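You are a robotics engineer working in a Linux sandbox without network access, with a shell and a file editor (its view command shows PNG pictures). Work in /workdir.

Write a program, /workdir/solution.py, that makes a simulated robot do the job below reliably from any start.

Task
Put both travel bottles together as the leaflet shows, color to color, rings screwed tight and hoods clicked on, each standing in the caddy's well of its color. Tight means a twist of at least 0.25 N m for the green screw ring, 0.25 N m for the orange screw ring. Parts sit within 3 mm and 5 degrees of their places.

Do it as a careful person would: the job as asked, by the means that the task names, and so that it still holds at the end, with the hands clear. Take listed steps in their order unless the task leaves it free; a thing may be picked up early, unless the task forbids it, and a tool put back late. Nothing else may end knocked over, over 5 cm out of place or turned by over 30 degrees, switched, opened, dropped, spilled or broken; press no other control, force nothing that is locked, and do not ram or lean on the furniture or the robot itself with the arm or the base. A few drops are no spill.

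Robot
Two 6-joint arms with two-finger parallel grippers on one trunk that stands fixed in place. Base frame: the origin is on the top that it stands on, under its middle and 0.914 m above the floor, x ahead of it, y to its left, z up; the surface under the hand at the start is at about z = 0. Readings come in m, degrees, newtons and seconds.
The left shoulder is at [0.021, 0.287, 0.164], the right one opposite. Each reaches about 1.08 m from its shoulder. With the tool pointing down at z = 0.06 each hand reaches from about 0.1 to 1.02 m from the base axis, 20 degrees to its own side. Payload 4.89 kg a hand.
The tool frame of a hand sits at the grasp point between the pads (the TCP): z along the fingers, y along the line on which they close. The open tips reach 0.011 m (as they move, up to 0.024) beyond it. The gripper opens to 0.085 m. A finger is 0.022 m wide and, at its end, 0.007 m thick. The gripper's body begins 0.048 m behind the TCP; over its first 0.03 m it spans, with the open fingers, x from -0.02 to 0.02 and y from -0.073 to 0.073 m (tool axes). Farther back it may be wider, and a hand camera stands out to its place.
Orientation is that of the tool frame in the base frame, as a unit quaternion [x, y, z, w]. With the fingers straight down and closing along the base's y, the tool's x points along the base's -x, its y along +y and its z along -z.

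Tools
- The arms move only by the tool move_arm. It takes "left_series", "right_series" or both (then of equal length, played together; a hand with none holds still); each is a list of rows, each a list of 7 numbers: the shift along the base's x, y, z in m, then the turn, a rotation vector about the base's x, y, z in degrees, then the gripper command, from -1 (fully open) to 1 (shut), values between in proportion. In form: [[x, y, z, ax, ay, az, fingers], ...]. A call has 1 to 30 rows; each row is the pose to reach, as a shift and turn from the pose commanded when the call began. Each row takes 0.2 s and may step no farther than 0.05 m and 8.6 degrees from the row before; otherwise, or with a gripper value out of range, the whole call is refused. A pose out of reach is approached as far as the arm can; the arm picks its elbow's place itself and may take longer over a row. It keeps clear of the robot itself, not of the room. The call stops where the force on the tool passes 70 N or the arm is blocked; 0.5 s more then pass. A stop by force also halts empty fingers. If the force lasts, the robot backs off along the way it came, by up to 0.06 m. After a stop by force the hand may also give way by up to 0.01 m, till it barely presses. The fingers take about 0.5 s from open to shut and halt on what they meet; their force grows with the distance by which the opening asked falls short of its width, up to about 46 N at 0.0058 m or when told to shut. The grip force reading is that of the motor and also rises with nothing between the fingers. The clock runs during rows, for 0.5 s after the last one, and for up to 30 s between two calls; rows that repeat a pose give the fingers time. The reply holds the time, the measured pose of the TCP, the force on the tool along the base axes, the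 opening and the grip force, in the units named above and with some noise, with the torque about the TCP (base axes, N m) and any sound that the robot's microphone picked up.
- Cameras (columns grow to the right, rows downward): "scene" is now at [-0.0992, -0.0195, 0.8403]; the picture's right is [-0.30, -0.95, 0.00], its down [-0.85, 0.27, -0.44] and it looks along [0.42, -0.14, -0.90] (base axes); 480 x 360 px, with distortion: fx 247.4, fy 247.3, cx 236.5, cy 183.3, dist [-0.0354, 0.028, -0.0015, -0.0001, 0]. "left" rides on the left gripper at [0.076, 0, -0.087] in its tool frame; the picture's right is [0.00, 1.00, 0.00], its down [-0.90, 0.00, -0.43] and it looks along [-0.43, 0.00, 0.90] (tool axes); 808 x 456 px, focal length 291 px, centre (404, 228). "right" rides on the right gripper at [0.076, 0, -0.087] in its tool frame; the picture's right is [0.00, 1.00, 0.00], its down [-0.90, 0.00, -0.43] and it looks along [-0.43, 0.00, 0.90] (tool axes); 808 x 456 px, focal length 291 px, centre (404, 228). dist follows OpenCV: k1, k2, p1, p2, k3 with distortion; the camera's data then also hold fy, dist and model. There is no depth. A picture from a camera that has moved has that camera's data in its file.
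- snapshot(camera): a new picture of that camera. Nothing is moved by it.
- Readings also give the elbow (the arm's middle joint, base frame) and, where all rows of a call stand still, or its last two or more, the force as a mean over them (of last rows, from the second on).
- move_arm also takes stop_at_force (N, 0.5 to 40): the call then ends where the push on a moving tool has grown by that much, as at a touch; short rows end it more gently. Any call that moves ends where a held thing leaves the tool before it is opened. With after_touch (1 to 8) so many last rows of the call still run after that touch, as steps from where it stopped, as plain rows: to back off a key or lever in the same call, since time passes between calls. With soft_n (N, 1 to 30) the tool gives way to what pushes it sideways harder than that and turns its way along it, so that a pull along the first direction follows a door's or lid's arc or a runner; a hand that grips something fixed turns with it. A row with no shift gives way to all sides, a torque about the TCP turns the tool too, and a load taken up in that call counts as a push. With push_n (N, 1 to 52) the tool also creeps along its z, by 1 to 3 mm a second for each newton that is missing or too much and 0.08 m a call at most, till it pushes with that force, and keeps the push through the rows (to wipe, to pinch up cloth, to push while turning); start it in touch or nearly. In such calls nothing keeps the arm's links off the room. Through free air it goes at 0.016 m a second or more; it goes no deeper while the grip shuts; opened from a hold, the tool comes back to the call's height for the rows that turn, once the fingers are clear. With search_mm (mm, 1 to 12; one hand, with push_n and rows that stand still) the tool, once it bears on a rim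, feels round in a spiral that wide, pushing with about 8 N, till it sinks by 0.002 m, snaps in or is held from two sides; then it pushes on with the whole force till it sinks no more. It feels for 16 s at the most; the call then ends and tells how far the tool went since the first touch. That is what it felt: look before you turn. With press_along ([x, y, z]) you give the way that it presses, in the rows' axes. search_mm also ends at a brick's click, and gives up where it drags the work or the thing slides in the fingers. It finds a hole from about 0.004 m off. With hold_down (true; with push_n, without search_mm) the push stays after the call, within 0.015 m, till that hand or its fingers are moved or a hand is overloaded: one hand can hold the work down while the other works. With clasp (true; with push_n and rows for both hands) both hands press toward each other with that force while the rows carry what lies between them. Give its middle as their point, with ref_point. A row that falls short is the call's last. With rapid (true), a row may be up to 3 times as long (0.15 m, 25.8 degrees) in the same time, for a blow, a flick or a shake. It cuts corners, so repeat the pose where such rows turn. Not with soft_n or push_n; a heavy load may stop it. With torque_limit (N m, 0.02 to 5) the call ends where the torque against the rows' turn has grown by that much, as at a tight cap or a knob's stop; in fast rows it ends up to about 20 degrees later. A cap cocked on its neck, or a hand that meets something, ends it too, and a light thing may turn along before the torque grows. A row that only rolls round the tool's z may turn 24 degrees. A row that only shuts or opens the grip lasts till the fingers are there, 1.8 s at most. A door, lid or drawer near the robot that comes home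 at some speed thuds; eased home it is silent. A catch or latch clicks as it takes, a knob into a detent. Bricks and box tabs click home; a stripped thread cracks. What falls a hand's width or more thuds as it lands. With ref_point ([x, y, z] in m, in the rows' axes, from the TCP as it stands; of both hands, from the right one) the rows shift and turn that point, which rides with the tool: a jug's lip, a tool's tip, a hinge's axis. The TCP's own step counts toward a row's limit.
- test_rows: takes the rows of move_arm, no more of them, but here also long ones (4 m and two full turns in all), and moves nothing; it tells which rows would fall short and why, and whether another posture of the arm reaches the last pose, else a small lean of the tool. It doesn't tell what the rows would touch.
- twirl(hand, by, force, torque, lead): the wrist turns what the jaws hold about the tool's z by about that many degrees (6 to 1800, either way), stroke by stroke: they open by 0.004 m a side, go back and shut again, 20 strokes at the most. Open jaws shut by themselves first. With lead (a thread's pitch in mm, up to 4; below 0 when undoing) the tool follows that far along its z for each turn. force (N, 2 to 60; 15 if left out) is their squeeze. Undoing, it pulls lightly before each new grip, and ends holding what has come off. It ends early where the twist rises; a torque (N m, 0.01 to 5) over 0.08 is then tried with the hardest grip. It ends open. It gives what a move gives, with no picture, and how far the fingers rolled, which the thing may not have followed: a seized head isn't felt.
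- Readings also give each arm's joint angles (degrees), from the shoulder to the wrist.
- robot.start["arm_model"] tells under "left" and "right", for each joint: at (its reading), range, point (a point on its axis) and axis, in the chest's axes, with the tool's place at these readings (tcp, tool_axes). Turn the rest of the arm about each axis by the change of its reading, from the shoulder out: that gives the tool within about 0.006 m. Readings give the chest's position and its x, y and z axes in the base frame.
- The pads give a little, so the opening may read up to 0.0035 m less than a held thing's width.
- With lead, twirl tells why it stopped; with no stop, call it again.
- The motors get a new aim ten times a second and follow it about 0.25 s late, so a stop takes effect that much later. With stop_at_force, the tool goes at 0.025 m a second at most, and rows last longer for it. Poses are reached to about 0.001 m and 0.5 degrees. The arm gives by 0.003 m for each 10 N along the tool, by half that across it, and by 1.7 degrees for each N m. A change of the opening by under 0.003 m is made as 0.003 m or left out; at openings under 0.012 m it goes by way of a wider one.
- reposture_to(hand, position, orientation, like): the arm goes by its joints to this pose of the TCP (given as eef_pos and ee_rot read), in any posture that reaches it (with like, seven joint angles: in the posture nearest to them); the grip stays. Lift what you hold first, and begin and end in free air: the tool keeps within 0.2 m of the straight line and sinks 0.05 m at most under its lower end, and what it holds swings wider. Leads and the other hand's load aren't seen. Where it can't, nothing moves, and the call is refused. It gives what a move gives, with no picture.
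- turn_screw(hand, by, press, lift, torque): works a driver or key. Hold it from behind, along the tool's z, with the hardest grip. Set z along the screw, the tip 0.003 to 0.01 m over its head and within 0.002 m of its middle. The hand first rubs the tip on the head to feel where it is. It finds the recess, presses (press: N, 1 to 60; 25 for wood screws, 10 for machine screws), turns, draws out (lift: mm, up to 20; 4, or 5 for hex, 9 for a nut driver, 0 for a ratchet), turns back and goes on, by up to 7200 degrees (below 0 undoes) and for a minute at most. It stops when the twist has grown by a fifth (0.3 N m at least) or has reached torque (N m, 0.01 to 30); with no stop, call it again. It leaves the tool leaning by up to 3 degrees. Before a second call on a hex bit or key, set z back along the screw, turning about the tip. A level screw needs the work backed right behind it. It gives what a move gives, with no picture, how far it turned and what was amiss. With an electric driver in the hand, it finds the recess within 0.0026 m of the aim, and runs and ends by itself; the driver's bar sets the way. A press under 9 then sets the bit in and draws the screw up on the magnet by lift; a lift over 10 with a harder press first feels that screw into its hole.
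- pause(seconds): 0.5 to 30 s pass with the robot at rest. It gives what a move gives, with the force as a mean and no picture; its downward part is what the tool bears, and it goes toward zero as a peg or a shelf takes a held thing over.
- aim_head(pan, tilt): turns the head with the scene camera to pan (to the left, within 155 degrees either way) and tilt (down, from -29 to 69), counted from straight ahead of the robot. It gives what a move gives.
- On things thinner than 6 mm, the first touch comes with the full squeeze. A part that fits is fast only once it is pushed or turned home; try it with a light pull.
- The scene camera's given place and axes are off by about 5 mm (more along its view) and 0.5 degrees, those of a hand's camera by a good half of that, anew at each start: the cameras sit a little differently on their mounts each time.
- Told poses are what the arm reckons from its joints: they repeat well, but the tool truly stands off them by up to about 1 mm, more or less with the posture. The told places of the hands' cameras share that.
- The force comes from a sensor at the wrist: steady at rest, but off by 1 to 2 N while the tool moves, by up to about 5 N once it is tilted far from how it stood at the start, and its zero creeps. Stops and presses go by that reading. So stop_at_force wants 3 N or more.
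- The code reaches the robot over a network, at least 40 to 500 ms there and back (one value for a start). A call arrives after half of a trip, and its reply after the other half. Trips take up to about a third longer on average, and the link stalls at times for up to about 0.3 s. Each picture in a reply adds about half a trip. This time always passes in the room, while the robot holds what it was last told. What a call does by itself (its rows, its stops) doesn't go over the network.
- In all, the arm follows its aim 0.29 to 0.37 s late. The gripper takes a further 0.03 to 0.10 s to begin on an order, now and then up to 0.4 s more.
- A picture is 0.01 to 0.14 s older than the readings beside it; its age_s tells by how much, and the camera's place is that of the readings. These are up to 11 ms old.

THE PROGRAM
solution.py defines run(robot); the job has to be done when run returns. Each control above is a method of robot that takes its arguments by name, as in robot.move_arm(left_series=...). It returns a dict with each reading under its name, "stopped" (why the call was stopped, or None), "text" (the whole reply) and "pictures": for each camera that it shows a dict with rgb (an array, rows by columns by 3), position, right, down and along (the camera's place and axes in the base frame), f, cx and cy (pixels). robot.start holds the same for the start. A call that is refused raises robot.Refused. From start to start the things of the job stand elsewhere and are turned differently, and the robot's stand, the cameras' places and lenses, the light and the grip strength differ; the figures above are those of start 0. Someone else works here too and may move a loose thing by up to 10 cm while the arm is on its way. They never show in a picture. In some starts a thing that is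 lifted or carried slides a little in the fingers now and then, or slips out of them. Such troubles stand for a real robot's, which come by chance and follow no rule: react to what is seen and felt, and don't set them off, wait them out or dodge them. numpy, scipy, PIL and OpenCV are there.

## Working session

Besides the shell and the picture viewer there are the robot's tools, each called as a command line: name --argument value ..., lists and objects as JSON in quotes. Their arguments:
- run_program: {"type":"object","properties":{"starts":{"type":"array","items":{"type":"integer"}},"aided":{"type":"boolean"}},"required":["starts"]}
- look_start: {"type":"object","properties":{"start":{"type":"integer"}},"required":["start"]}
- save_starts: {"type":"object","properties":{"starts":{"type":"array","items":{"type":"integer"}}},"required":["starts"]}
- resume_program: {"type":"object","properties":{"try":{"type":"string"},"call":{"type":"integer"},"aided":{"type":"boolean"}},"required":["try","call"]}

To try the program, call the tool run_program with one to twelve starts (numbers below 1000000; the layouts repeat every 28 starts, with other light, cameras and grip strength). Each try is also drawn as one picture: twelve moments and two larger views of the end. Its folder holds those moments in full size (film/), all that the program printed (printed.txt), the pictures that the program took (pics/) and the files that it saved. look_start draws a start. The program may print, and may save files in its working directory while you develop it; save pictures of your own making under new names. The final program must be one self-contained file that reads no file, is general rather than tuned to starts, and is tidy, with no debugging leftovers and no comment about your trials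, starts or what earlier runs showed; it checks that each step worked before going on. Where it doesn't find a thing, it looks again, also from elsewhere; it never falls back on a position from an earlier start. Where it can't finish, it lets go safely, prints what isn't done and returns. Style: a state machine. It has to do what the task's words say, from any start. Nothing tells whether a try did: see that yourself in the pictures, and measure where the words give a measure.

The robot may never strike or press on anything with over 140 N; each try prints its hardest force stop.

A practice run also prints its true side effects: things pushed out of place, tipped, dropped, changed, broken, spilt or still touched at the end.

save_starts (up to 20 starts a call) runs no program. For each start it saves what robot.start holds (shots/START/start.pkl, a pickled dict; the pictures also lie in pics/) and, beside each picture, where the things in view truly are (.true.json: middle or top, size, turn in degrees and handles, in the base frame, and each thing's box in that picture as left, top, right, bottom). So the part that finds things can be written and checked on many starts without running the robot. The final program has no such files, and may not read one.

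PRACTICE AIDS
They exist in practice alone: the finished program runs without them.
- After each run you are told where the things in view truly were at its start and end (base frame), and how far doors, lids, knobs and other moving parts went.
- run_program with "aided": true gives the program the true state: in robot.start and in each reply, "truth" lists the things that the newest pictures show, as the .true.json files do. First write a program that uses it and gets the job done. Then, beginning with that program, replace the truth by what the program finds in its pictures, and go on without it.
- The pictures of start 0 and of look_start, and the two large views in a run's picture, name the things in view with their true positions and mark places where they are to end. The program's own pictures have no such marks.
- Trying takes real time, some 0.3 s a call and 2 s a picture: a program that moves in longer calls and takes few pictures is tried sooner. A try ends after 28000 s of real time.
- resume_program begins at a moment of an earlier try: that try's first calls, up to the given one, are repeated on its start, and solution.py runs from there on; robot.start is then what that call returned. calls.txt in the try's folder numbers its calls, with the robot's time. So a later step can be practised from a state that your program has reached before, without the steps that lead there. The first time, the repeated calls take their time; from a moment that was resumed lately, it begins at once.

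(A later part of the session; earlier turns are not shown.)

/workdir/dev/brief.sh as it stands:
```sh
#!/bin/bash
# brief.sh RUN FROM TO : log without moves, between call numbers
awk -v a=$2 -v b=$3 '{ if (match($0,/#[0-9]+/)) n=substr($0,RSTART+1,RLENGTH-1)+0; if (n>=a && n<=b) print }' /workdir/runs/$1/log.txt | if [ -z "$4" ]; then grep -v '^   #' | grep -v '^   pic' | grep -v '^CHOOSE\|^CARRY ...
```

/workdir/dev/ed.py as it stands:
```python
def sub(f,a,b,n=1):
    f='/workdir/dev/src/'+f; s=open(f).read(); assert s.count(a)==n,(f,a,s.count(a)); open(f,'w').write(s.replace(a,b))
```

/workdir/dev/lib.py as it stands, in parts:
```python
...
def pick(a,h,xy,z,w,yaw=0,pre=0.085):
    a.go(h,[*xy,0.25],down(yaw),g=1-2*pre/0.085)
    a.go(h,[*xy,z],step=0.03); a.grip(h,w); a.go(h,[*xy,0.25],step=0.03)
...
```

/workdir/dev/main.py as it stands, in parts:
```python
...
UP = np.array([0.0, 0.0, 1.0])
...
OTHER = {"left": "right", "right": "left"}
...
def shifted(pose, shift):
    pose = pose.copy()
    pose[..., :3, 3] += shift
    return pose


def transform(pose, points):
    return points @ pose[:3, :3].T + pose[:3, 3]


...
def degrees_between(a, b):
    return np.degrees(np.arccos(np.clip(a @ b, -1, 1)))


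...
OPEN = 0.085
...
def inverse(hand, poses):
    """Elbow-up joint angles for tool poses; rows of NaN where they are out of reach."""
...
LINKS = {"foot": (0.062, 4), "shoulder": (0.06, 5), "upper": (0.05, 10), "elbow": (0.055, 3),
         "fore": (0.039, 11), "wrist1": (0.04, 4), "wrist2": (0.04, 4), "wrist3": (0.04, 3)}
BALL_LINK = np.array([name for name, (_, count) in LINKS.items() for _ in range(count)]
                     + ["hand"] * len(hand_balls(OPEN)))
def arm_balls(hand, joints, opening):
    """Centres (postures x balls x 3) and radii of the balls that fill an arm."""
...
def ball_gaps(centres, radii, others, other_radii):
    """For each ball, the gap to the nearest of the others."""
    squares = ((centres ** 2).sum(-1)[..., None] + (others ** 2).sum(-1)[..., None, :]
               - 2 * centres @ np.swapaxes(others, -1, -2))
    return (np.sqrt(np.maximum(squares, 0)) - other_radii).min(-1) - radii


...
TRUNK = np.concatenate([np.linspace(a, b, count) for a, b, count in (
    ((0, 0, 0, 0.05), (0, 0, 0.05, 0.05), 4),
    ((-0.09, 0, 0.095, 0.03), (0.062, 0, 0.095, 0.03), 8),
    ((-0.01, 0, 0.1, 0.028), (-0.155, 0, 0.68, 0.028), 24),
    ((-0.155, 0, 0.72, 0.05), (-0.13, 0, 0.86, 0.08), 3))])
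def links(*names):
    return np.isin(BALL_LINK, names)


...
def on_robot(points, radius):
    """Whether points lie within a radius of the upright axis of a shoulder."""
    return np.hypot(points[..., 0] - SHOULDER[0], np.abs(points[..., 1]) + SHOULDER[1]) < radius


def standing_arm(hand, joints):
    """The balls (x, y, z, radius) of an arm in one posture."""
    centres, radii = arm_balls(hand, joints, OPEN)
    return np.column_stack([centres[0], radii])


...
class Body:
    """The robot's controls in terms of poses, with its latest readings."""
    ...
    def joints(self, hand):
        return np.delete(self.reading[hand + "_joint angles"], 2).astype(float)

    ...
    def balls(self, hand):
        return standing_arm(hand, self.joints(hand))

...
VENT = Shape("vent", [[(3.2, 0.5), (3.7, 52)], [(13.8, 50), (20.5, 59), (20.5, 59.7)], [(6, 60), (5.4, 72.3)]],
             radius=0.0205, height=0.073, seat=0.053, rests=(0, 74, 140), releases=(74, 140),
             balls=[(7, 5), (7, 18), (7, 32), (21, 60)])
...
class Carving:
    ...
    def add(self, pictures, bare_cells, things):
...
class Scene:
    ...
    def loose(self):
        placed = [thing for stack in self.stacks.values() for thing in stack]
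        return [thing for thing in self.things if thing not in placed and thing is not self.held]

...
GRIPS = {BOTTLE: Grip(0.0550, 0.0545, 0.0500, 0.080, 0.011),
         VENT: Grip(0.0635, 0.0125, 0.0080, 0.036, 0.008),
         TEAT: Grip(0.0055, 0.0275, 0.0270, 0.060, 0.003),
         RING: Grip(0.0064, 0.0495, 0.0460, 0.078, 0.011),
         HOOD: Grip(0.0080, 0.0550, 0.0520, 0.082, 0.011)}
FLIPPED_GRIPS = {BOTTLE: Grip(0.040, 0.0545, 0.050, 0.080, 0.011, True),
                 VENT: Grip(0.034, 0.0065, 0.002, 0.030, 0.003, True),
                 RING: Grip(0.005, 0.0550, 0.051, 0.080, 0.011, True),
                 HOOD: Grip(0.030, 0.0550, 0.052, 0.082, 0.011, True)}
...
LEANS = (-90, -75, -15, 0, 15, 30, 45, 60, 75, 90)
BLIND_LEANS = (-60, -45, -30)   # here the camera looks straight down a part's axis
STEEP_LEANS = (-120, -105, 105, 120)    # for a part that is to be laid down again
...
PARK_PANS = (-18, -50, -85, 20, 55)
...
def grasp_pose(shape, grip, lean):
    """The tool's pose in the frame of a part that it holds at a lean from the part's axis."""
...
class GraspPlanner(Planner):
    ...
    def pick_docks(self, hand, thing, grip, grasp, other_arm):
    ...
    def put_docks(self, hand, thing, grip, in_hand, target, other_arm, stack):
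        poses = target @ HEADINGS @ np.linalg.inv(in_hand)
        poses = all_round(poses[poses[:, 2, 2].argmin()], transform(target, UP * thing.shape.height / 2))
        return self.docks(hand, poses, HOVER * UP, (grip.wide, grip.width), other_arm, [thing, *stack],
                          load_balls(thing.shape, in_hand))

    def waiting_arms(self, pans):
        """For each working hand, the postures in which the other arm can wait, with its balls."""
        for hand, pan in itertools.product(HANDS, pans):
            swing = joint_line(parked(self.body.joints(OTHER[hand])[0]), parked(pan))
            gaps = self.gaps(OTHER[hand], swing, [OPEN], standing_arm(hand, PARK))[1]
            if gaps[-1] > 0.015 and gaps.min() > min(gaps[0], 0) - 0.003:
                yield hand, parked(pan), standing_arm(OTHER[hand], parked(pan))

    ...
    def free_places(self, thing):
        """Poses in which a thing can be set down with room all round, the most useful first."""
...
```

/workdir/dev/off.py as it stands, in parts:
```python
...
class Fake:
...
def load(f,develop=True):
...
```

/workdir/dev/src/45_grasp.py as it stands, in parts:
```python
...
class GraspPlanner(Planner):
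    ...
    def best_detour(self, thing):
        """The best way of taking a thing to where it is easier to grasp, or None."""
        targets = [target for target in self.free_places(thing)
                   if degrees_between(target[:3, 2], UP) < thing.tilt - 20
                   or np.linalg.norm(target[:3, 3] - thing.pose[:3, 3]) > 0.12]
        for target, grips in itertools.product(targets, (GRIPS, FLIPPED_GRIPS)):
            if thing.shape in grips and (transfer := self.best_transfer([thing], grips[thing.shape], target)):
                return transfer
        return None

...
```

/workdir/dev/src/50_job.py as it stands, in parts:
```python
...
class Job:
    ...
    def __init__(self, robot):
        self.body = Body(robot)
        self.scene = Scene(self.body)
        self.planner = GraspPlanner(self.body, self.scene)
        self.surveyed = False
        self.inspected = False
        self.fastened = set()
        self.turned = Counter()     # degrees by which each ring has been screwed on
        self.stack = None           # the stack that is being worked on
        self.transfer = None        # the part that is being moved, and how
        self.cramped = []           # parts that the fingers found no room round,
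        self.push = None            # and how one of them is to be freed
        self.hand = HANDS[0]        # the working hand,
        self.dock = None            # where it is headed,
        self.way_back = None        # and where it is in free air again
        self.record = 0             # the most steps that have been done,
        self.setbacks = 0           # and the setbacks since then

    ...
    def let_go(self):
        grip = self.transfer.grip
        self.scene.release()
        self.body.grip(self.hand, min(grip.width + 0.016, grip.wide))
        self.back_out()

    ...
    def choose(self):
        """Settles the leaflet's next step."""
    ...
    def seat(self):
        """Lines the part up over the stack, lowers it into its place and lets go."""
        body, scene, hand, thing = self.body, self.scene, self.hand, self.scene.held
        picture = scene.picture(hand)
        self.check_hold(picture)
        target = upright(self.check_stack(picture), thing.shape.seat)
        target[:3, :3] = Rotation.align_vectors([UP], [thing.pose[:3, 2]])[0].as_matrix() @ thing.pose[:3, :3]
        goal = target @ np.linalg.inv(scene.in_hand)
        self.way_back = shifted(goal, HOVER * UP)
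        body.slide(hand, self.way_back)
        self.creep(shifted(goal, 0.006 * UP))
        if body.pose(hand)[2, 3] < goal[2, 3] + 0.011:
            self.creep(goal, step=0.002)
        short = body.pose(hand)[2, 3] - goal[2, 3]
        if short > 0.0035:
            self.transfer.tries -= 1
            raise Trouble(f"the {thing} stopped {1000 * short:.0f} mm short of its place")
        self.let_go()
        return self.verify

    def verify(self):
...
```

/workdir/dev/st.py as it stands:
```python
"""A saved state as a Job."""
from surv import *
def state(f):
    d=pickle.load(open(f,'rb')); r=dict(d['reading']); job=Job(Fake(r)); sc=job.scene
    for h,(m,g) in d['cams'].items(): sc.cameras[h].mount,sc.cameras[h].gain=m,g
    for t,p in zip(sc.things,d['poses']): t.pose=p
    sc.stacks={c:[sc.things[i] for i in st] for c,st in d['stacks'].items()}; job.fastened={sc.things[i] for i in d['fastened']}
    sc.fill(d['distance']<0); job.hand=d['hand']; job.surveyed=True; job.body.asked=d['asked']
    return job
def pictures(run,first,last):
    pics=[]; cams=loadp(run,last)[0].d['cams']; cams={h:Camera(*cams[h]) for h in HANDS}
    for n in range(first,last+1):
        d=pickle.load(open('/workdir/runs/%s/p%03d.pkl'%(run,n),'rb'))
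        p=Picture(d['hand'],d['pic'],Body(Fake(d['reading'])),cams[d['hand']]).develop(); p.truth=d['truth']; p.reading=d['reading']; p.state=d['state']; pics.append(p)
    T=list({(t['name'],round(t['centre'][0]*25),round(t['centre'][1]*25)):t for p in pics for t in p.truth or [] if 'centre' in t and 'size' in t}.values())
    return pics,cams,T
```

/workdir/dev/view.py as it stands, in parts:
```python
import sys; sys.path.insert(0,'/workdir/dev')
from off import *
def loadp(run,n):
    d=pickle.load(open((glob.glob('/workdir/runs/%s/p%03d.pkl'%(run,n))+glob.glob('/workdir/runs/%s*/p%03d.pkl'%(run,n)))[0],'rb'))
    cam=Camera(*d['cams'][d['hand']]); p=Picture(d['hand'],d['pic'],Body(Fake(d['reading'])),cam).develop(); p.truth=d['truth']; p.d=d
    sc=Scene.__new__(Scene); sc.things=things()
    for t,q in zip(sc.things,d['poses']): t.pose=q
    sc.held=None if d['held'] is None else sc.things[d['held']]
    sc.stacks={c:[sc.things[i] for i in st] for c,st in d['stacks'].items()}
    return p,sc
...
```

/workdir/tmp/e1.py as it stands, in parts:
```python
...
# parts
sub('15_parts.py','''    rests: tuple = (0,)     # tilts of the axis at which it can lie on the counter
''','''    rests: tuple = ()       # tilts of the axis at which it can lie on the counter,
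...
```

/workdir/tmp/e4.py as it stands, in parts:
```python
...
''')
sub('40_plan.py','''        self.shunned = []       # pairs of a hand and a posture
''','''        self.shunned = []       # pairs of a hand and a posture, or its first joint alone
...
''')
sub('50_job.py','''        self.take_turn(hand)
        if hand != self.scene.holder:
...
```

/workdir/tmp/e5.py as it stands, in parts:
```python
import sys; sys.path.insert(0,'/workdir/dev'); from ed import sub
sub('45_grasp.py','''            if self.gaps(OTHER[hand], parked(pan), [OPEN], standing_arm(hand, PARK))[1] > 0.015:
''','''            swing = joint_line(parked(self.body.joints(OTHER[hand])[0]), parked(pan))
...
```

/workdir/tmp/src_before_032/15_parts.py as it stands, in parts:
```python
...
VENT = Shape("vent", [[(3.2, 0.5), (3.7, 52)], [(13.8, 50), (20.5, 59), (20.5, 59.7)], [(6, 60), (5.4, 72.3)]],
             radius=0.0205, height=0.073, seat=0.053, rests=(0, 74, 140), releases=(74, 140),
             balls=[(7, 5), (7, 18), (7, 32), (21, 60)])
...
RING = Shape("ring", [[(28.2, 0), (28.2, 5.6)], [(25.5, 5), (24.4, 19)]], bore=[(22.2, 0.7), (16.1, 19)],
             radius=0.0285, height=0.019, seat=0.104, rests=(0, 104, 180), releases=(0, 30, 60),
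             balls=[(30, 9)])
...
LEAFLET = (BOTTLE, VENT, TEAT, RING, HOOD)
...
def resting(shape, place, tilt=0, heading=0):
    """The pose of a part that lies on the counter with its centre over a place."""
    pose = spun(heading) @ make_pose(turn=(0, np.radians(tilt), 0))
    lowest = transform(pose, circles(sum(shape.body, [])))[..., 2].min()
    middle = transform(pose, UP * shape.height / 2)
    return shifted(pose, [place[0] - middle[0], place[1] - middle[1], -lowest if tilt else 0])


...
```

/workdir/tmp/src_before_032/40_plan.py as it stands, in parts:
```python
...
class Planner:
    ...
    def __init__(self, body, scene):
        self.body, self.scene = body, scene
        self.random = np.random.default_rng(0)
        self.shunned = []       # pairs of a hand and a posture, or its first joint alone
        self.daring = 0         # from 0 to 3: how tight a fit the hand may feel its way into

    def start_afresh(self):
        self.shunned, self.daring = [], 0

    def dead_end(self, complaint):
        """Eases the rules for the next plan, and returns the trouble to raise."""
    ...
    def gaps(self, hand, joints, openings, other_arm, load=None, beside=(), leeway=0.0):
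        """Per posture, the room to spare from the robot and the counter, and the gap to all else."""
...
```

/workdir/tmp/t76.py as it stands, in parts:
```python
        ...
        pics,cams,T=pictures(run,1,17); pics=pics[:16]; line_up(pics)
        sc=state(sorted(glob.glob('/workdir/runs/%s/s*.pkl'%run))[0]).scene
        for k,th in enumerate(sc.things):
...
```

```bash
cd /workdir; export OMP_NUM_THREADS=1; python3 dev/view.py 032_start84 35 36 >/dev/null; cat > tmp/t81.py <<'E'
import sys; sys.path.insert(0,'/workdir/dev')
from st import *
job=state('/workdir/runs/032_start84/s%03d.pkl'%int(sys.argv[1])); sc=job.scene; pl=job.planner
th=[t for t in sc.loose() if t.shape is VENT][0]; print(th.centre,th.tilt)
for pl.daring in (0,1):
  tg=pl.free_places(th)[0]; print('daring',pl.daring,tg[:3,3],degrees_between(tg[:3,2],UP))
  for grips in (GRIPS,FLIPPED_GRIPS):
    grip=grips[VENT]
    for (hand,park,oa),lean in itertools.product(pl.waiting_arms(PARK_PANS[:1]),sorted(LEANS+BLIND_LEANS+STEEP_LEANS)):
        g=grasp_pose(VENT,grip,lean); picks=pl.pick_docks(hand,th,grip,g,oa); puts=pl.put_docks(hand,th,grip,np.linalg.inv(g),tg,oa,())
        if picks or puts: print('  ',grip.flipped,hand,lean,len(picks),len(puts))
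E
python3 tmp/t81.py 127; grep "^   #9[0-5] " runs/032_start84/log.txt | cut -c1-170; grep -h -A1 "^APPROACH" runs/02[789]*/log.txt runs/031*/log.txt | grep "vent.*tilt 1[34]" | cut -c1-120
```

```text
[ 0.4045 -0.0973  0.031 ] 140.1498947623501
daring 0 [ 0.4049 -0.12    0.0034] 74.0
   False left -120 0 8
   False left -105 0 13
   False left -75 0 10
   False left -60 0 14
   False left -45 0 13
   False left -30 0 4
   False left 30 0 5
   False left 45 0 19
   False left 60 0 16
   False left 75 0 8
   False left 105 0 14
   False left 120 0 11
   False right -120 0 18
   False right -105 0 27
   False right -90 0 34
   False right -75 0 29
   False right -60 0 19
   False right -45 0 14
   False right -30 0 8
   False right 30 0 10
   False right 45 0 21
   False right 60 0 29
   False right 75 0 34
   False right 90 0 34
   False right 105 0 27
   False right 120 0 19
   True left -120 0 12
   True left -90 0 14
   True left -75 2 0
   True left -60 2 0
   True left -45 2 0
   True left 45 2 0
   True left 90 0 12
   True left 120 0 14
   True right -120 0 34
   True right -105 0 34
   True right -90 0 27
   True right -75 2 0
   True right -60 2 0
   True right -45 2 0
   True right -30 2 0
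   True right -15 2 0
   True right 15 2 0
   True right 30 2 0
   True right 45 2 0
   True right 90 0 31
   True right 105 0 34
   True right 120 0 30
daring 1 [ 0.4049 -0.12    0.0034] 74.0
   False left -120 0 9
   False left -105 0 14
   False left -90 0 6
   False left -75 0 14
   False left -60 0 15
   False left -45 0 13
   False left -30 0 4
   False left 30 0 6
   False left 45 0 20
   False left 60 0 18
   False left 75 0 12
   False left 90 0 6
   False left 105 0 16
   False left 120 0 11
   False right -120 0 18
   False right -105 0 29
   False right -90 0 34
   False right -75 0 29
   False right -60 0 20
   False right -45 0 14
   False right -30 0 8
   False right 30 0 11
   False right 45 0 23
   False right 60 0 30
   False right 75 0 34
   False right 90 0 34
   False right 105 0 28
   False right 120 0 19
   True left -120 0 14
   True left -90 0 16
   True left -75 10 0
   True left -60 9 0
   True left -45 8 0
   True left -30 2 0
   True left 30 2 0
   True left 45 10 0
   True left 60 4 0
   True left 75 2 0
   True left 90 0 14
   True left 120 0 16
   True right -120 0 34
   True right -105 0 34
   True right -90 2 28
   True right -75 10 0
   True right -60 10 0
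   True right -45 10 0
   True right -30 10 0
   True right -15 10 0
   True right 0 14 0
   True right 15 10 0
   True right 30 10 0
   True right 45 10 0
   True right 60 4 0
   True right 75 2 0
   True right 90 0 31
   True right 105 0 34
   True right 120 0 31
   #90 t188 r n5 [172.7 -111.2 5.2]  -> 480.4 -125.2 166.7 F -0.1 -0.2 0.7 Tz -0.01 w 36.3 g 0 q6 -10
   #92 t189 r n1 [-1.3 -0.2 -0.1]  -> 478.7 -125.7 166.6 F 0.0 0.3 0.2 Tz -0.02 w 36.3 g 0 q6 -10
   #93 t193 r n17 [0.0 0.2 -80.0] {'stop_at_force': 6.0} -> 478.8 -124.9 86.0 F -1.0 0.4 1.1 Tz 0.00 w 36.3 g 0 q6 -10
   #95 t196 r n6 [-0.0 -0.0 80.1]  -> 478.5 -125.0 166.3 F -0.4 0.1 0.1 Tz -0.02 w 36.7 g 0 q6 -10
   blue vent 309.4 -134.3 31.8 tilt 143 left lean 165 tries 0 flipped park -18.0 cost 1.0
   blue vent 439.9 -121.8 32.0 tilt 143 right lean 105 tries 0 flipped park -18.0 cost 6.1
   blue vent 489.2 -75.2 30.9 tilt 140 right lean 90 tries 0 flipped park -18.0 cost 11.2
```

View /workdir/tmp/m.png

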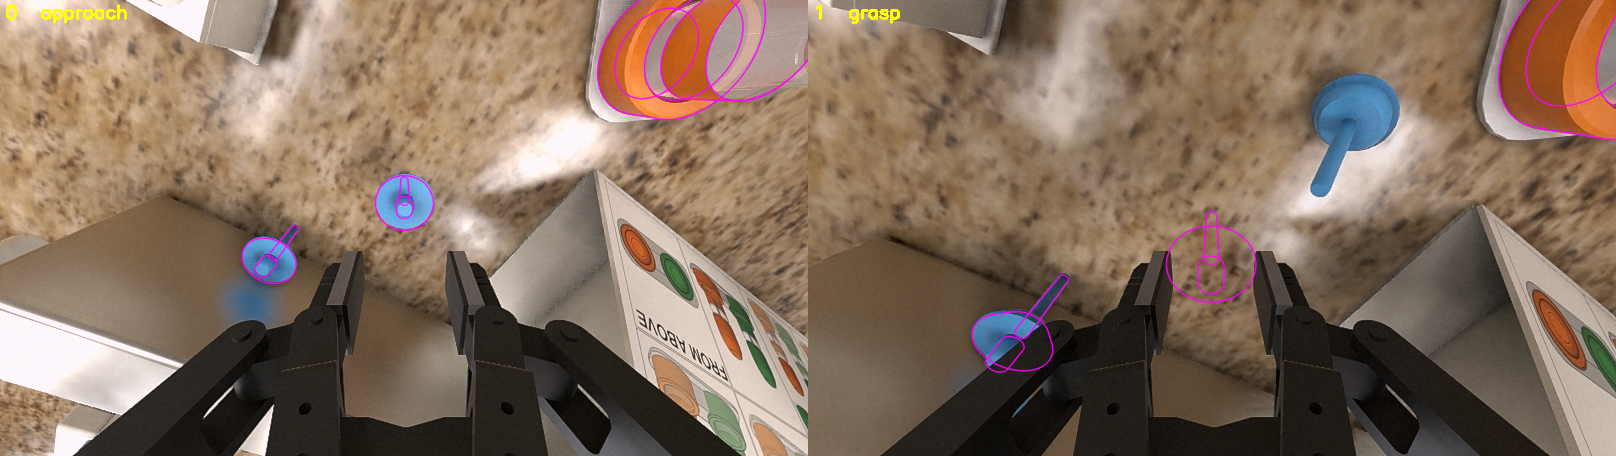

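```bash
cd /workdir; export OMP_NUM_THREADS=1; python3 - <<'E'
import sys; sys.path.insert(0,'/workdir/dev')
from ed import sub
sub('15_parts.py','releases=(74, 140)','releases=(74, 92, 140)')
sub('40_plan.py','''        self.daring = 0         # from 0 to 3: how tight a fit the hand may feel its way into

    def start_afresh(self):
        self.shunned, self.daring = [], 0
''','''        self.daring = 0         # from 0 to 3: how tight a fit the hand may feel its way into
        self.cleared = set()    # parts that have been set down in the open

    def start_afresh(self):
        self.shunned, self.daring, self.cleared = [], 0, set()
''')
sub('45_grasp.py','''                   or np.linalg.norm(target[:3, 3] - thing.pose[:3, 3]) > 0.12]''','''                   or (np.linalg.norm(target[:3, 3] - thing.pose[:3, 3]) > 0.12
                       and (thing not in self.cleared or self.daring > 1))]''')
sub('50_job.py','''        self.let_go()
        self.dock = self.transfer.thing.pose = None
''','''        self.planner.cleared.add(scene.held)
        self.let_go()
        self.dock = self.transfer.thing.pose = None
''')
E
python3 dev/build.py dev/tail_log.py
cat > tmp/t82.py <<'E'
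"""Chains of transfers from each lying rest, in the open, until the part can be seated."""
import sys; sys.path.insert(0,'/workdir/dev')
from st import *
rng=np.random.default_rng(int(sys.argv[1]))
def settle(shape,pose):
    t=degrees_between(pose[:3,2],UP)
    rest={'vent':{74:74,92:74,140:140},'teat':{0:0,20:0,40:0,113:113},'hood':{0:0,15:0,30:0,108:108},'ring':{0:0,30:0,60:0},'bottle':{0:0,10:0,90:90}}[shape.name]
    r=rest[min(rest,key=lambda k:abs(k-t))]
    return resting(shape,transform(pose,UP*shape.height/2),r,np.degrees(np.arctan2(pose[1,2],pose[0,2])))
for run in sys.argv[2:]:
    S=sorted(glob.glob('/workdir/runs/%s/s*.pkl'%run))
    for k,shape in enumerate(LEAFLET):
        fs=[f for f in S if (lambda d:sorted(map(len,d['stacks'].values()))==[k+1,k+2] and d['held'] is None and len(d['fastened'])==max(0,[0,0,0,1,3][k]) and all(p is not None for p in d['poses']))(pickle.load(open(f,'rb')))]
        for tilt in shape.rests[1:] if fs else []:
            job=state(fs[0]); sc=job.scene; pl=job.planner; th=[t for t in sc.loose() if t.shape is shape][0]
            while True:
                x=np.r_[rng.uniform([0.15,-0.4],[0.55,0.4]),0.03]
                if sc.gaps(x[None],0.0,beside=[th],skip=True)[0]>0.05 and not on_robot(x,0.15): break
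            th.pose=resting(shape,x,tilt,rng.uniform(0,360)); s='%s %s %d (%.2f %.2f):'%(run[-2:],shape.name,tilt,*x[:2]); t0=time.time()
            for n in range(12):
                try: r=job.choose().__name__
                except Trouble: s+=' d'; continue
                if r=='nudge': p=job.push; p.thing.pose=shifted(p.thing.pose,p.shift); s+=' push'; continue
                t=job.transfer
                if t.tries: s+=' SEAT %.0f'%t.cost; break
                g=np.linalg.inv(t.thing.pose)@t.pick.pose
                d=pl.put_docks(t.hand,t.thing,t.grip,np.linalg.inv(g),t.spots[0],standing_arm(OTHER[t.hand],t.park),())
                d.sort(key=lambda dock: dock.cost+np.abs(dock.hover-t.pick.hover).sum()/300)
                pose=d[0].pose@np.linalg.inv(g); s+=' %s%s>%.0f'%('' if t.thing is th else t.thing.shape.name,'F'*t.grip.flipped,degrees_between(pose[:3,2],UP)); t.thing.pose=settle(t.thing.shape,pose); pl.cleared.add(t.thing)
            else: s+=' FAIL'
            print(s,'%.0fs'%(time.time()-t0),flush=True)
E
nohup python3 tmp/t82.py 1 032_start76 032_start77 032_start78 032_start79 032_start80 > tmp/o82a.txt 2>&1 &
nohup python3 tmp/t82.py 2 032_start81 032_start82 032_start83 032_start85 032_start86 032_start103 > tmp/o82b.txt 2>&1 &
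sleep 570; cat tmp/o82?.txt | sort -k2,3
```

```text
76 bottle 90 (0.35 0.36): >90 SEAT 7 12s
77 bottle 90 (0.21 0.38): >90 SEAT 4 11s
78 bottle 90 (0.39 -0.38): SEAT 8 1s
81 bottle 90 (0.25 -0.16): SEAT 4 2s
82 bottle 90 (0.22 -0.26): >90 SEAT 3 13s
83 bottle 90 (0.28 -0.36): F>90 SEAT 3 14s
76 hood 108 (0.23 -0.19): SEAT 5 4s
77 hood 108 (0.26 -0.39): >108 SEAT 7 61s
78 hood 108 (0.25 -0.34): SEAT 4 1s
81 hood 108 (0.23 0.31): >0 SEAT 1 2s
82 hood 108 (0.16 -0.16): SEAT 5 1s
76 hood 180 (0.44 0.03): >108 d >30 SEAT 1 143s
77 hood 180 (0.26 -0.23): >108 d SEAT 9 79s
81 hood 180 (0.35 0.15): >108 >30 SEAT 1 71s
82 hood 180 (0.48 -0.31): >108 SEAT 4 50s
76 ring 104 (0.28 0.23): >30 SEAT 1 14s
77 ring 104 (0.42 0.23): >60 SEAT 1 20s
78 ring 104 (0.50 0.11): >30 SEAT 1 8s
81 ring 104 (0.28 0.34): >60 SEAT 1 10s
82 ring 104 (0.54 -0.22): SEAT 4 2s
83 ring 104 (0.33 0.24): SEAT 7 1s
76 ring 180 (0.33 -0.29): F>60 SEAT 1 30s
77 ring 180 (0.47 -0.25): F>60 SEAT 1 44s
78 ring 180 (0.23 0.40): F>60 SEAT 1 26s
81 ring 180 (0.43 -0.31): F>60 SEAT 1 39s
82 ring 180 (0.27 0.34): F>60 SEAT 1 27s
76 teat 113 (0.16 0.20): SEAT 11 0s
77 teat 113 (0.25 0.27): >113 SEAT 6 8s
78 teat 113 (0.44 0.12): d >113 SEAT 6 16s
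81 teat 113 (0.22 -0.12): SEAT 8 1s
82 teat 113 (0.38 0.09): SEAT 5 2s
83 teat 113 (0.25 0.10): SEAT 6 1s
76 vent 140 (0.48 -0.07): F>74 SEAT 3 3s
77 vent 140 (0.33 -0.35): F>92 SEAT 6 8s
78 vent 140 (0.43 -0.26): F>92 SEAT 4 14s
81 vent 140 (0.37 -0.28): F>74 SEAT 3 5s
82 vent 140 (0.35 0.10): F>74 SEAT 3 5s
83 vent 140 (0.17 -0.23): F>92 SEAT 3 8s
76 vent 74 (0.53 -0.15): SEAT 7 1s
77 vent 74 (0.52 -0.37): SEAT 3 2s
78 vent 74 (0.18 0.26): >74 SEAT 3 3s
81 vent 74 (0.44 -0.25): SEAT 3 0s
82 vent 74 (0.48 -0.32): SEAT 3 1s
83 vent 74 (0.15 -0.28): SEAT 2 0s
```

```bash
cd /workdir; sleep 420; pgrep -f t82; cat tmp/o82?.txt | grep -v "^7[678] [bhrtv]\|^8[12] " | sort -k2,3; grep -c FAIL tmp/o82?.txt; pkill -f t82; echo /workdir/runs/032_start84/s127.pkl > tmp/resume.txt
```

```text
22349
79 bottle 90 (0.42 -0.04): SEAT 10 1s
80 bottle 90 (0.27 0.28): SEAT 8 1s
83 bottle 90 (0.28 -0.36): F>90 SEAT 3 14s
85 bottle 90 (0.23 -0.19): SEAT 6 1s
86 bottle 90 (0.54 -0.39): SEAT 7 1s
79 hood 108 (0.35 0.23): d SEAT 9 17s
80 hood 108 (0.23 0.32): SEAT 5 1s
83 hood 108 (0.54 -0.36): >15 SEAT 1 11s
85 hood 108 (0.54 -0.19): F>15 SEAT 1 19s
79 hood 180 (0.46 0.02): >108 d d >30 SEAT 1 127s
80 hood 180 (0.27 0.40): >108 SEAT 4 34s
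83 hood 180 (0.27 -0.32): >108 d >15 SEAT 1 74s
85 hood 180 (0.21 0.01): >108 >30 SEAT 1 85s
79 ring 104 (0.43 0.00): SEAT 4 1s
80 ring 104 (0.16 -0.01): SEAT 4 2s
83 ring 104 (0.33 0.24): SEAT 7 1s
85 ring 104 (0.51 -0.21): >30 SEAT 2 16s
79 ring 180 (0.35 -0.23): F>60 SEAT 1 31s
80 ring 180 (0.26 0.20): F>60 SEAT 1 45s
83 ring 180 (0.31 0.38): d d d d d d d d d d d d FAIL 420s
85 ring 180 (0.31 0.06): F>60 SEAT 1 50s
79 teat 113 (0.45 0.08): >40 SEAT 1 8s
80 teat 113 (0.29 0.11): SEAT 6 1s
83 teat 113 (0.25 0.10): SEAT 6 1s
85 teat 113 (0.29 0.16): >40 SEAT 1 11s
79 vent 140 (0.26 -0.15): F>92 SEAT 5 12s
80 vent 140 (0.23 0.39): F>74 d d SEAT 6 5s
83 vent 140 (0.17 -0.23): F>92 SEAT 3 8s
85 vent 140 (0.53 -0.20): F>74 d d >74 SEAT 6 9s
86 vent 140 (0.54 -0.12): F>74 d SEAT 12 4s
79 vent 74 (0.30 -0.31): SEAT 7 1s
80 vent 74 (0.27 -0.08): SEAT 3 1s
83 vent 74 (0.15 -0.28): SEAT 2 0s
85 vent 74 (0.48 -0.31): SEAT 3 0s
86 vent 74 (0.24 -0.34): >74 d SEAT 9 5s
tmp/o82a.txt:0
tmp/o82b.txt:1
```

resume_program --try "032_start84" --call 127

```text
start 84: the program ran to its end; ended at 824 s after 305 calls; force stops 0; side effects: none; picture: runs/033_start84/film.png
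truly, at the start (base frame, m): bottle caddy middle [0.267, -0.042, 0.019], turned 36.0 degrees; green travel bottle middle [0.17, -0.491, 0.053], turned -55.0 degrees; bottle vent middle [0.481, -0.125, 0.036], turned 10.0 degrees; bottle teat middle [0.36, -0.482, 0.02], turned -83.0 degrees; orange travel bottle middle [0.119, 0.106, 0.053], turned 126.0 degrees; bottle vent middle [0.575, -0.192, 0.036], turned -57.0 degrees; bottle teat middle [0.208, 0.133, 0.02], turned 170.0 degrees; green screw ring middle [0.254, -0.354, 0.01], turned 29.0 degrees; green bottle hood middle [0.068, -0.21, 0.028], turned 77.0 degrees; orange screw ring middle [0.282, 0.229, 0.01], turned 67.0 degrees; orange bottle hood middle [0.239, -0.247, 0.028], turned 81.0 degrees; bottle leaflet middle [0.498, 0.217, 0.133], turned -93.0 degrees; drying stand middle [0.43, -0.325, 0.034], turned -90.0 degrees; scanner cradle cord middle [0.738, 0.023, 0.011]; card terminal cord middle [0.752, 0.322, 0.009]; stretch wrap roll middle [0.75, -0.4, 0.075], turned 90.0 degrees
truly, at the end (base frame, m): bottle caddy middle [0.266, -0.042, 0.019], turned 35.0 degrees; green travel bottle middle [0.226, -0.071, 0.059], turned 57.0 degrees; bottle vent middle [0.308, -0.014, 0.089], turned -70.0 degrees; orange travel bottle middle [0.308, -0.014, 0.059], turned 81.0 degrees; bottle vent middle [0.226, -0.07, 0.089], turned -24.0 degrees; green screw ring middle [0.226, -0.071, 0.108], turned -125.0 degrees; green bottle hood middle [0.226, -0.071, 0.131], turned 76.0 degrees; orange screw ring middle [0.308, -0.014, 0.108], turned -163.0 degrees; orange bottle hood middle [0.308, -0.014, 0.131], turned 99.0 degrees; sealed water bottle middle [0.65, 0.49, 0.101], turned 90.0 degrees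; drying stand middle [0.43, -0.325, 0.034], turned -90.0 degrees; bottle leaflet middle [0.498, 0.217, 0.133], turned -93.0 degrees; stretch wrap roll middle [0.75, -0.4, 0.075], turned 90.0 degrees
truly, parts that move: label roll cover turns from 0 (shut) to 100 (open) degrees: -0 at the start, -0 to -0 on the way, -0 at the end; scan button slides from 0 (shut) to 2 (open) mm: -0 at the start, -0 to -0 on the way, -0 at the end; wrap top drawer slides from 0 (shut) to 430 (open) mm: 0 at the start, 0 to 0 on the way, 0 at the end; wrap second drawer slides from 0 (shut) to 430 (open) mm: 0 at the start, 0 to 0 on the way, 0 at the end; serving drawer slides from 0 (shut) to 430 (open) mm: 0 at the start, 0 to 0 on the way, 0 at the end
Setback: the blue vent does not sit in its place.
Both bottles are put together and stand in their wells.
```

```bash
cd /workdir; export OMP_NUM_THREADS=1; dev/brief.sh 033_start84 0 75 | grep -v "dof 4" | head -50; python3 - <<'E'
import sys; sys.path.insert(0,'/workdir/dev')
from ed import sub
sub('15_parts.py','releases=(0, 30, 60)','releases=(0, 30, 60, 180)')
E
python3 dev/build.py dev/tail_log.py
sed -e "s/'ring':{0:0,30:0,60:0}/'ring':{0:0,30:0,60:0,180:180}/" tmp/t82.py > tmp/t83.py
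sed -i "s/for k,shape in enumerate(LEAFLET):/for k,shape in [(3,RING)]:/; s/shape.rests\[1:\] if fs/[180]*2 if fs/; s/^            th.pose=resting(shape,x,tilt/            x=np.array([0.31,0.38,0.03])+rng.uniform(-0.01,0.01,3); th.pose=resting(shape,x,tilt/" tmp/t83.py; timeout 500 python3 tmp/t83.py 1 032_start83
```

```text
APPROACH #0
   blue vent 404.5 -97.3 31.0 tilt 140 right lean 135 tries 0 flipped park -18.0 cost 1.9
   fit  blue vent dof 3 score 0.92 moved -0.2 -0.0 0.0 tilt 140.1 
GRASP #2
   fit  blue vent dof 3 score 0.94 moved -0.2 0.3 0.0 tilt 140.1 
SET_DOWN #10
SEARCH #13
   sits blue vent False 
   search blue vent  0.92 435.1 -129.5 14.0 tilt 74
   sits blue vent True 
APPROACH #25
   blue vent 435.1 -129.5 14.0 tilt 74 right lean 60 tries 2  park -18.0 cost 2.9
   fit  blue vent dof 3 score 0.91 moved -1.0 -1.5 -0.0 tilt 74.2 
GRASP #28
   fit  blue vent dof 3 score 0.88 moved 0.4 -0.5 0.0 tilt 74.2 
SEAT #38
   fit well orange bottle dof 2 score -1.00 moved 0.0 0.0 0.0 tilt 0.0 
VERIFY #44
   fit well orange bottle dof 2 score -1.00 moved 0.0 0.0 0.0 tilt 0.0 
   fit  blue vent dof 2 score 0.87 moved 0.6 -3.0 0.0 tilt 0.0 
   sits blue vent False 
TROUBLE the blue vent does not sit in its place
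GLANCE #45
SEARCH #45
   sits blue vent True 
   sits blue vent True 
   sits blue vent True 
   sits blue vent True 
   sits blue vent True 
83 ring 180 (0.30 0.39): F>60 SEAT 1 21s
83 ring 180 (0.31 0.37): F>180 d d F>180 F>60 SEAT 1 167s
```

```bash
cd /workdir; export OMP_NUM_THREADS=1; grep -h "meet the robot\|meet itself\|out of reach" runs/02[5-9]*/log.txt runs/03*/log.txt | sed 's/.*-> //; s/ F .* q6/ q6/; s/approached as far as the arm can//' | cut -c1-190; cat > tmp/t84.py <<'E'
import sys; sys.path.insert(0,'/workdir/dev')
from st import *
for n,z in ((40,0.1085),(47,0.1061)):
    p,sc=loadp('032_start86',n); b=Body(Fake(p.d['reading'])); pose=b.pose('right'); pose[:3,3]=(0.141,-0.243,z)
    for dz in (0,-0.007,-0.021):
        q=inverse('right',shifted(pose,dz*UP)); c,r=arm_balls('right',q,OPEN); oa=b.balls('left')
        t=ball_gaps(c,r,TRUNK[:,:3],TRUNK[:,3])[0]; o=ball_gaps(c,r,oa[:,:3],oa[:,3])[0]
        print(q.round(),'trunk',BALL_LINK[t.argmin()],t.min().round(3),'other',BALL_LINK[o.argmin()],o.min().round(3))
        L=list(LINKS)+['hand']; G=[]
        for i,a in enumerate(L):
            for k in L[:max(i-2,0)]: G.append((round(float(ball_gaps(c[:,links(a)],r[links(a)],c[:,links(k)],r[links(k)]).min()),3),a,k))
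        print('    ',sorted(G)[:6])
E
python3 tmp/t84.py
```

```text
141.8 -241.8 99.8 q6 -158 right hand out of reach, : row 15 (row 15: the arm would meet the robot's body; short by 0.004 m and 0.0 degrees)
141.9 -241.5 96.9 q6 162 right hand out of reach, : row 15 (row 15: the arm would meet the robot's body; short by 0.005 m and 0.0 degrees)
141.8 -241.2 94.7 q6 -158 right hand out of reach, : row 15 (row 15: the arm would meet the robot's body; short by 0.003 m and 0.0 degrees)
141.8 -240.5 94.3 q6 162 right hand out of reach, : row 17 (row 17: the arm would meet the robot's body; short by 0.008 m and 0.0 degrees)
63.7 62.4 39.0 q6 -22 right hand out of reach, : row 1 (row 1: the arm would meet the robot's body; short by 0.002 m and 5.0 degrees)
141.0 -243.3 108.5 q6 -158 right hand out of reach, : row 13 (row 13: the arm would meet the robot's body; short by 0.007 m and 0.0 degrees)
141.5 -242.8 106.1 q6 161 right hand out of reach, : row 14 (row 14: the arm would meet the robot's body; short by 0.006 m and 0.0 degrees)
[[  22.  -54.  153.   99.   90. -158.]] trunk hand 0.166 other hand 0.38
     [(0.044, 'hand', 'shoulder'), (0.048, 'hand', 'wrist1'), (0.059, 'hand', 'upper'), (0.065, 'hand', 'foot'), (0.071, 'fore', 'foot'), (0.071, 'wrist1', 'foot')]
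[[  22.  -54.  154.  100.   90. -158.]] trunk hand 0.164 other hand 0.379
     [(0.044, 'hand', 'shoulder'), (0.048, 'hand', 'wrist1'), (0.057, 'hand', 'upper'), (0.064, 'fore', 'foot'), (0.064, 'wrist1', 'foot'), (0.065, 'hand', 'foot')]
[[  22.  -53.  156.  103.   90. -158.]] trunk hand 0.161 other hand 0.379
     [(0.044, 'hand', 'shoulder'), (0.048, 'hand', 'wrist1'), (0.05, 'wrist1', 'foot'), (0.051, 'fore', 'foot'), (0.054, 'hand', 'upper'), (0.063, 'wrist2', 'upper')]
[[ 22. -55. 154.  99.  90. 161.]] trunk hand 0.167 other hand 0.389
     [(0.048, 'hand', 'shoulder'), (0.048, 'hand', 'wrist1'), (0.058, 'hand', 'upper'), (0.068, 'fore', 'foot'), (0.068, 'wrist1', 'foot'), (0.078, 'wrist2', 'upper')]
[[ 22. -54. 155. 101.  90. 161.]] trunk hand 0.166 other hand 0.389
     [(0.046, 'hand', 'shoulder'), (0.048, 'hand', 'wrist1'), (0.056, 'hand', 'upper'), (0.061, 'fore', 'foot'), (0.061, 'wrist1', 'foot'), (0.072, 'wrist2', 'upper')]
[[ 22. -53. 157. 103.  90. 161.]] trunk hand 0.163 other hand 0.388
     [(0.044, 'hand', 'shoulder'), (0.047, 'wrist1', 'foot'), (0.048, 'fore', 'foot'), (0.048, 'hand', 'wrist1'), (0.054, 'hand', 'upper'), (0.061, 'wrist2', 'upper')]
```

```bash
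cd /workdir; export OMP_NUM_THREADS=1; cat > tmp/t85.py <<'E'
import sys; sys.path.insert(0,'/workdir/dev')
from st import *
out=[]
for f in sorted(glob.glob('/workdir/runs/0[23][0-9]_*/p*.pkl')):
    if f.split('/')[3]<'025': continue
    try: d=pickle.load(open(f,'rb'))
    except Exception: continue
    h=d['hand']; b=Body(Fake(d['reading'])); q=b.joints(h); c,r=arm_balls(h,q,OPEN); a,k=links('fore','wrist1'),links('foot')
    g=float(ball_gaps(c[:,a],r[a],c[:,k],r[k]).min())
    if g<0.085: out.append((round(g,3),f.split('/')[3],f[-7:-4],d['state'],h,q.round().tolist(),b.pose(h)[:3,3].round(2).tolist()))
for o in sorted(out)[:25]: print(o)
print(len(out))
E
python3 tmp/t85.py
```

```text
(0.043, '026_start10', '063', 'grasp', 'left', [20.0, -27.0, 158.0, 118.0, 98.0, 151.0], [0.16, 0.27, 0.03])
(0.044, '025_start1', '084', 'grasp', 'right', [64.0, -19.0, 158.0, 139.0, 90.0, -16.0], [0.04, -0.16, 0.03])
(0.044, '026_start10', '051', 'grasp', 'left', [-5.0, -19.0, 158.0, 139.0, 90.0, -15.0], [0.29, 0.3, 0.03])
(0.044, '027_start33', '249', 'grasp', 'right', [-10.0, -15.0, 158.0, 158.0, 87.0, -10.0], [0.36, -0.33, 0.05])
(0.045, '027_start38', '063', 'grasp', 'left', [-5.0, -19.0, 158.0, 139.0, 90.0, -15.0], [0.29, 0.3, 0.03])
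(0.045, '027_start38', '263', 'grasp', 'left', [19.0, -27.0, 158.0, 118.0, 97.0, 151.0], [0.16, 0.27, 0.03])
(0.047, '025_start19', '114', 'grasp', 'left', [60.0, -26.0, 157.0, 118.0, 97.0, 151.0], [0.04, 0.24, 0.03])
(0.047, '026_start9', '078', 'grasp', 'right', [15.0, -26.0, 158.0, 118.0, 96.0, 156.0], [0.18, -0.28, 0.03])
(0.047, '028_start47', '172', 'grasp', 'left', [61.0, -26.0, 157.0, 118.0, 98.0, 152.0], [0.04, 0.24, 0.03])
(0.047, '032_start85', '076', 'grasp', 'right', [63.0, -19.0, 158.0, 139.0, 90.0, -17.0], [0.04, -0.16, 0.03])
(0.048, '027_start33', '159', 'grasp', 'right', [-79.0, -25.0, 157.0, 119.0, 97.0, 152.0], [0.19, -0.55, 0.03])
(0.048, '027_start37', '103', 'grasp', 'right', [16.0, -26.0, 157.0, 118.0, 96.0, 156.0], [0.17, -0.28, 0.03])
(0.048, '032_start81', '077', 'grasp', 'right', [51.0, -26.0, 157.0, 118.0, 97.0, 152.0], [0.07, -0.24, 0.03])
(0.048, '032_start86', '091', 'grasp', 'left', [21.0, -15.0, 158.0, 142.0, 105.0, 91.0], [0.25, 0.27, 0.03])
(0.049, '025_start2', '098', 'grasp', 'left', [21.0, -15.0, 158.0, 142.0, 105.0, 91.0], [0.25, 0.27, 0.03])
(0.049, '026_start5', '055', 'grasp', 'right', [-76.0, -24.0, 157.0, 121.0, 99.0, 145.0], [0.19, -0.55, 0.03])
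(0.049, '027_start33', '212', 'grasp', 'right', [-28.0, -25.0, 157.0, 119.0, 97.0, 153.0], [0.24, -0.4, 0.03])
(0.049, '028_start40', '189', 'grasp', 'right', [14.0, -26.0, 157.0, 118.0, 97.0, 155.0], [0.18, -0.28, 0.03])
(0.049, '029_start57', '103', 'grasp', 'left', [-81.0, -24.0, 157.0, 122.0, 80.0, -142.0], [0.26, 0.55, 0.03])
(0.049, '031_start64', '051', 'grasp', 'left', [15.0, -26.0, 157.0, 117.0, 96.0, 155.0], [0.18, 0.28, 0.03])
(0.049, '032_start103', '060', 'grasp', 'left', [61.0, -26.0, 157.0, 118.0, 97.0, 152.0], [0.04, 0.24, 0.03])
(0.05, '027_start30', '150', 'grasp', 'left', [21.0, -15.0, 158.0, 143.0, 105.0, 91.0], [0.25, 0.27, 0.03])
(0.05, '028_start43', '090', 'grasp', 'right', [14.0, -18.0, 157.0, 139.0, 106.0, -90.0], [0.26, -0.3, 0.04])
(0.05, '032_start103', '068', 'grasp', 'left', [61.0, -26.0, 157.0, 118.0, 97.0, 152.0], [0.04, 0.24, 0.03])
(0.051, '026_start12', '071', 'grasp', 'left', [26.0, -17.0, 157.0, 140.0, 90.0, -15.0], [0.21, 0.2, 0.03])
263
```

```bash
cd /workdir; export OMP_NUM_THREADS=1; cat > tmp/t86.py <<'E'
import sys; sys.path.insert(0,'/workdir/dev')
from st import *
N=len(BALL_LINK); body=[N-5,N-4,N-3]+list(np.nonzero(links('wrist3'))[0])
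def gs(h,q):
    c,r=arm_balls(h,q,OPEN); k=links('shoulder','upper')
    return ball_gaps(c[:,body],r[body],c[:,k],r[k])[0].round(3)
for n,z in ((40,0.1085),(47,0.1061)):
    p,sc=loadp('032_start86',n); b=Body(Fake(p.d['reading'])); pose=b.pose('right'); pose[:3,3]=(0.141,-0.243,z)
    for dz in (0.02,0,-0.007): print(gs('right',inverse('right',shifted(pose,dz*UP))))
out=[]
for f in sorted(glob.glob('/workdir/runs/0[23][0-9]_*/p*.pkl')):
    if f.split('/')[3]<'025': continue
    try: d=pickle.load(open(f,'rb'))
    except Exception: continue
    h=d['hand']; b=Body(Fake(d['reading'])); q=b.joints(h); g=gs(h,q)
    if g.min()<0.07: out.append((g.min(),f.split('/')[3],f[-7:-4],d['state'],h,q.round().tolist(),b.pose(h)[:3,3].round(2).tolist(),g.tolist()))
for o in sorted(out)[:22]: print(*o)
E
python3 tmp/t86.py
```

```text
[0.055 0.07  0.09  0.167 0.134 0.104]
[0.049 0.06  0.077 0.151 0.119 0.09 ]
[0.047 0.057 0.073 0.145 0.113 0.085]
[0.054 0.068 0.088 0.165 0.132 0.102]
[0.048 0.058 0.075 0.148 0.116 0.088]
[0.046 0.055 0.071 0.142 0.111 0.083]
0.055 026_start0 026 grasp right [-68.0, -29.0, 150.0, 94.0, 104.0, 156.0] [0.17, -0.49, 0.08] [0.055, 0.07, 0.09, 0.167, 0.134, 0.104]
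0.055 029_start56 026 grasp right [-68.0, -29.0, 150.0, 94.0, 104.0, 156.0] [0.17, -0.49, 0.08] [0.055, 0.071, 0.091, 0.168, 0.135, 0.105]
0.056 026_start12 059 grasp right [14.0, -22.0, 156.0, 107.0, 103.0, 157.0] [0.14, -0.32, 0.03] [0.056, 0.062, 0.075, 0.139, 0.11, 0.086]
0.056 031_start68 061 grasp right [14.0, -22.0, 156.0, 106.0, 103.0, 157.0] [0.14, -0.32, 0.03] [0.056, 0.063, 0.076, 0.14, 0.111, 0.086]
0.056 032_start84 026 grasp right [-68.0, -29.0, 150.0, 94.0, 104.0, 155.0] [0.17, -0.5, 0.08] [0.056, 0.072, 0.092, 0.167, 0.135, 0.105]
0.057 027_start28 026 grasp right [-68.0, -29.0, 150.0, 94.0, 104.0, 155.0] [0.17, -0.5, 0.08] [0.057, 0.072, 0.092, 0.168, 0.136, 0.106]
0.057 028_start40 180 grasp right [14.0, -22.0, 156.0, 106.0, 103.0, 158.0] [0.14, -0.32, 0.03] [0.057, 0.064, 0.077, 0.141, 0.112, 0.087]
0.057 032_start77 051 grasp left [56.0, -21.0, 155.0, 104.0, 97.0, 168.0] [0.03, 0.28, 0.03] [0.057, 0.064, 0.078, 0.146, 0.116, 0.09]
0.06 029_start63 082 grasp right [64.0, -21.0, 155.0, 106.0, 98.0, 165.0] [0.02, -0.28, 0.03] [0.06, 0.066, 0.08, 0.146, 0.117, 0.091]
0.061 026_start7 056 grasp right [64.0, -20.0, 155.0, 105.0, 98.0, 166.0] [0.02, -0.28, 0.03] [0.061, 0.068, 0.082, 0.148, 0.119, 0.093]
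0.062 028_start50 030 grasp left [-16.0, -27.0, 149.0, 95.0, 103.0, 157.0] [0.19, 0.38, 0.08] [0.062, 0.078, 0.098, 0.174, 0.141, 0.112]
0.065 027_start30 128 grasp right [28.0, -46.0, 156.0, 109.0, 90.0, 148.0] [0.14, -0.23, 0.09] [0.065, 0.07, 0.083, 0.146, 0.117, 0.093]
0.065 029_start57 147 grasp right [64.0, -22.0, 151.0, 100.0, 98.0, 166.0] [0.02, -0.27, 0.05] [0.065, 0.077, 0.095, 0.167, 0.136, 0.107]
0.067 032_start78 030 grasp left [-7.0, -28.0, 150.0, 98.0, 108.0, 147.0] [0.19, 0.37, 0.08] [0.067, 0.081, 0.099, 0.171, 0.14, 0.112]
0.069 025_start22 031 grasp left [-6.0, -27.0, 150.0, 98.0, 107.0, 147.0] [0.19, 0.37, 0.08] [0.069, 0.082, 0.101, 0.173, 0.142, 0.114]
0.069 029_start54 138 grasp right [17.0, -21.0, 157.0, 113.0, 110.0, 141.0] [0.16, -0.33, 0.03] [0.069, 0.072, 0.083, 0.139, 0.113, 0.092]
```

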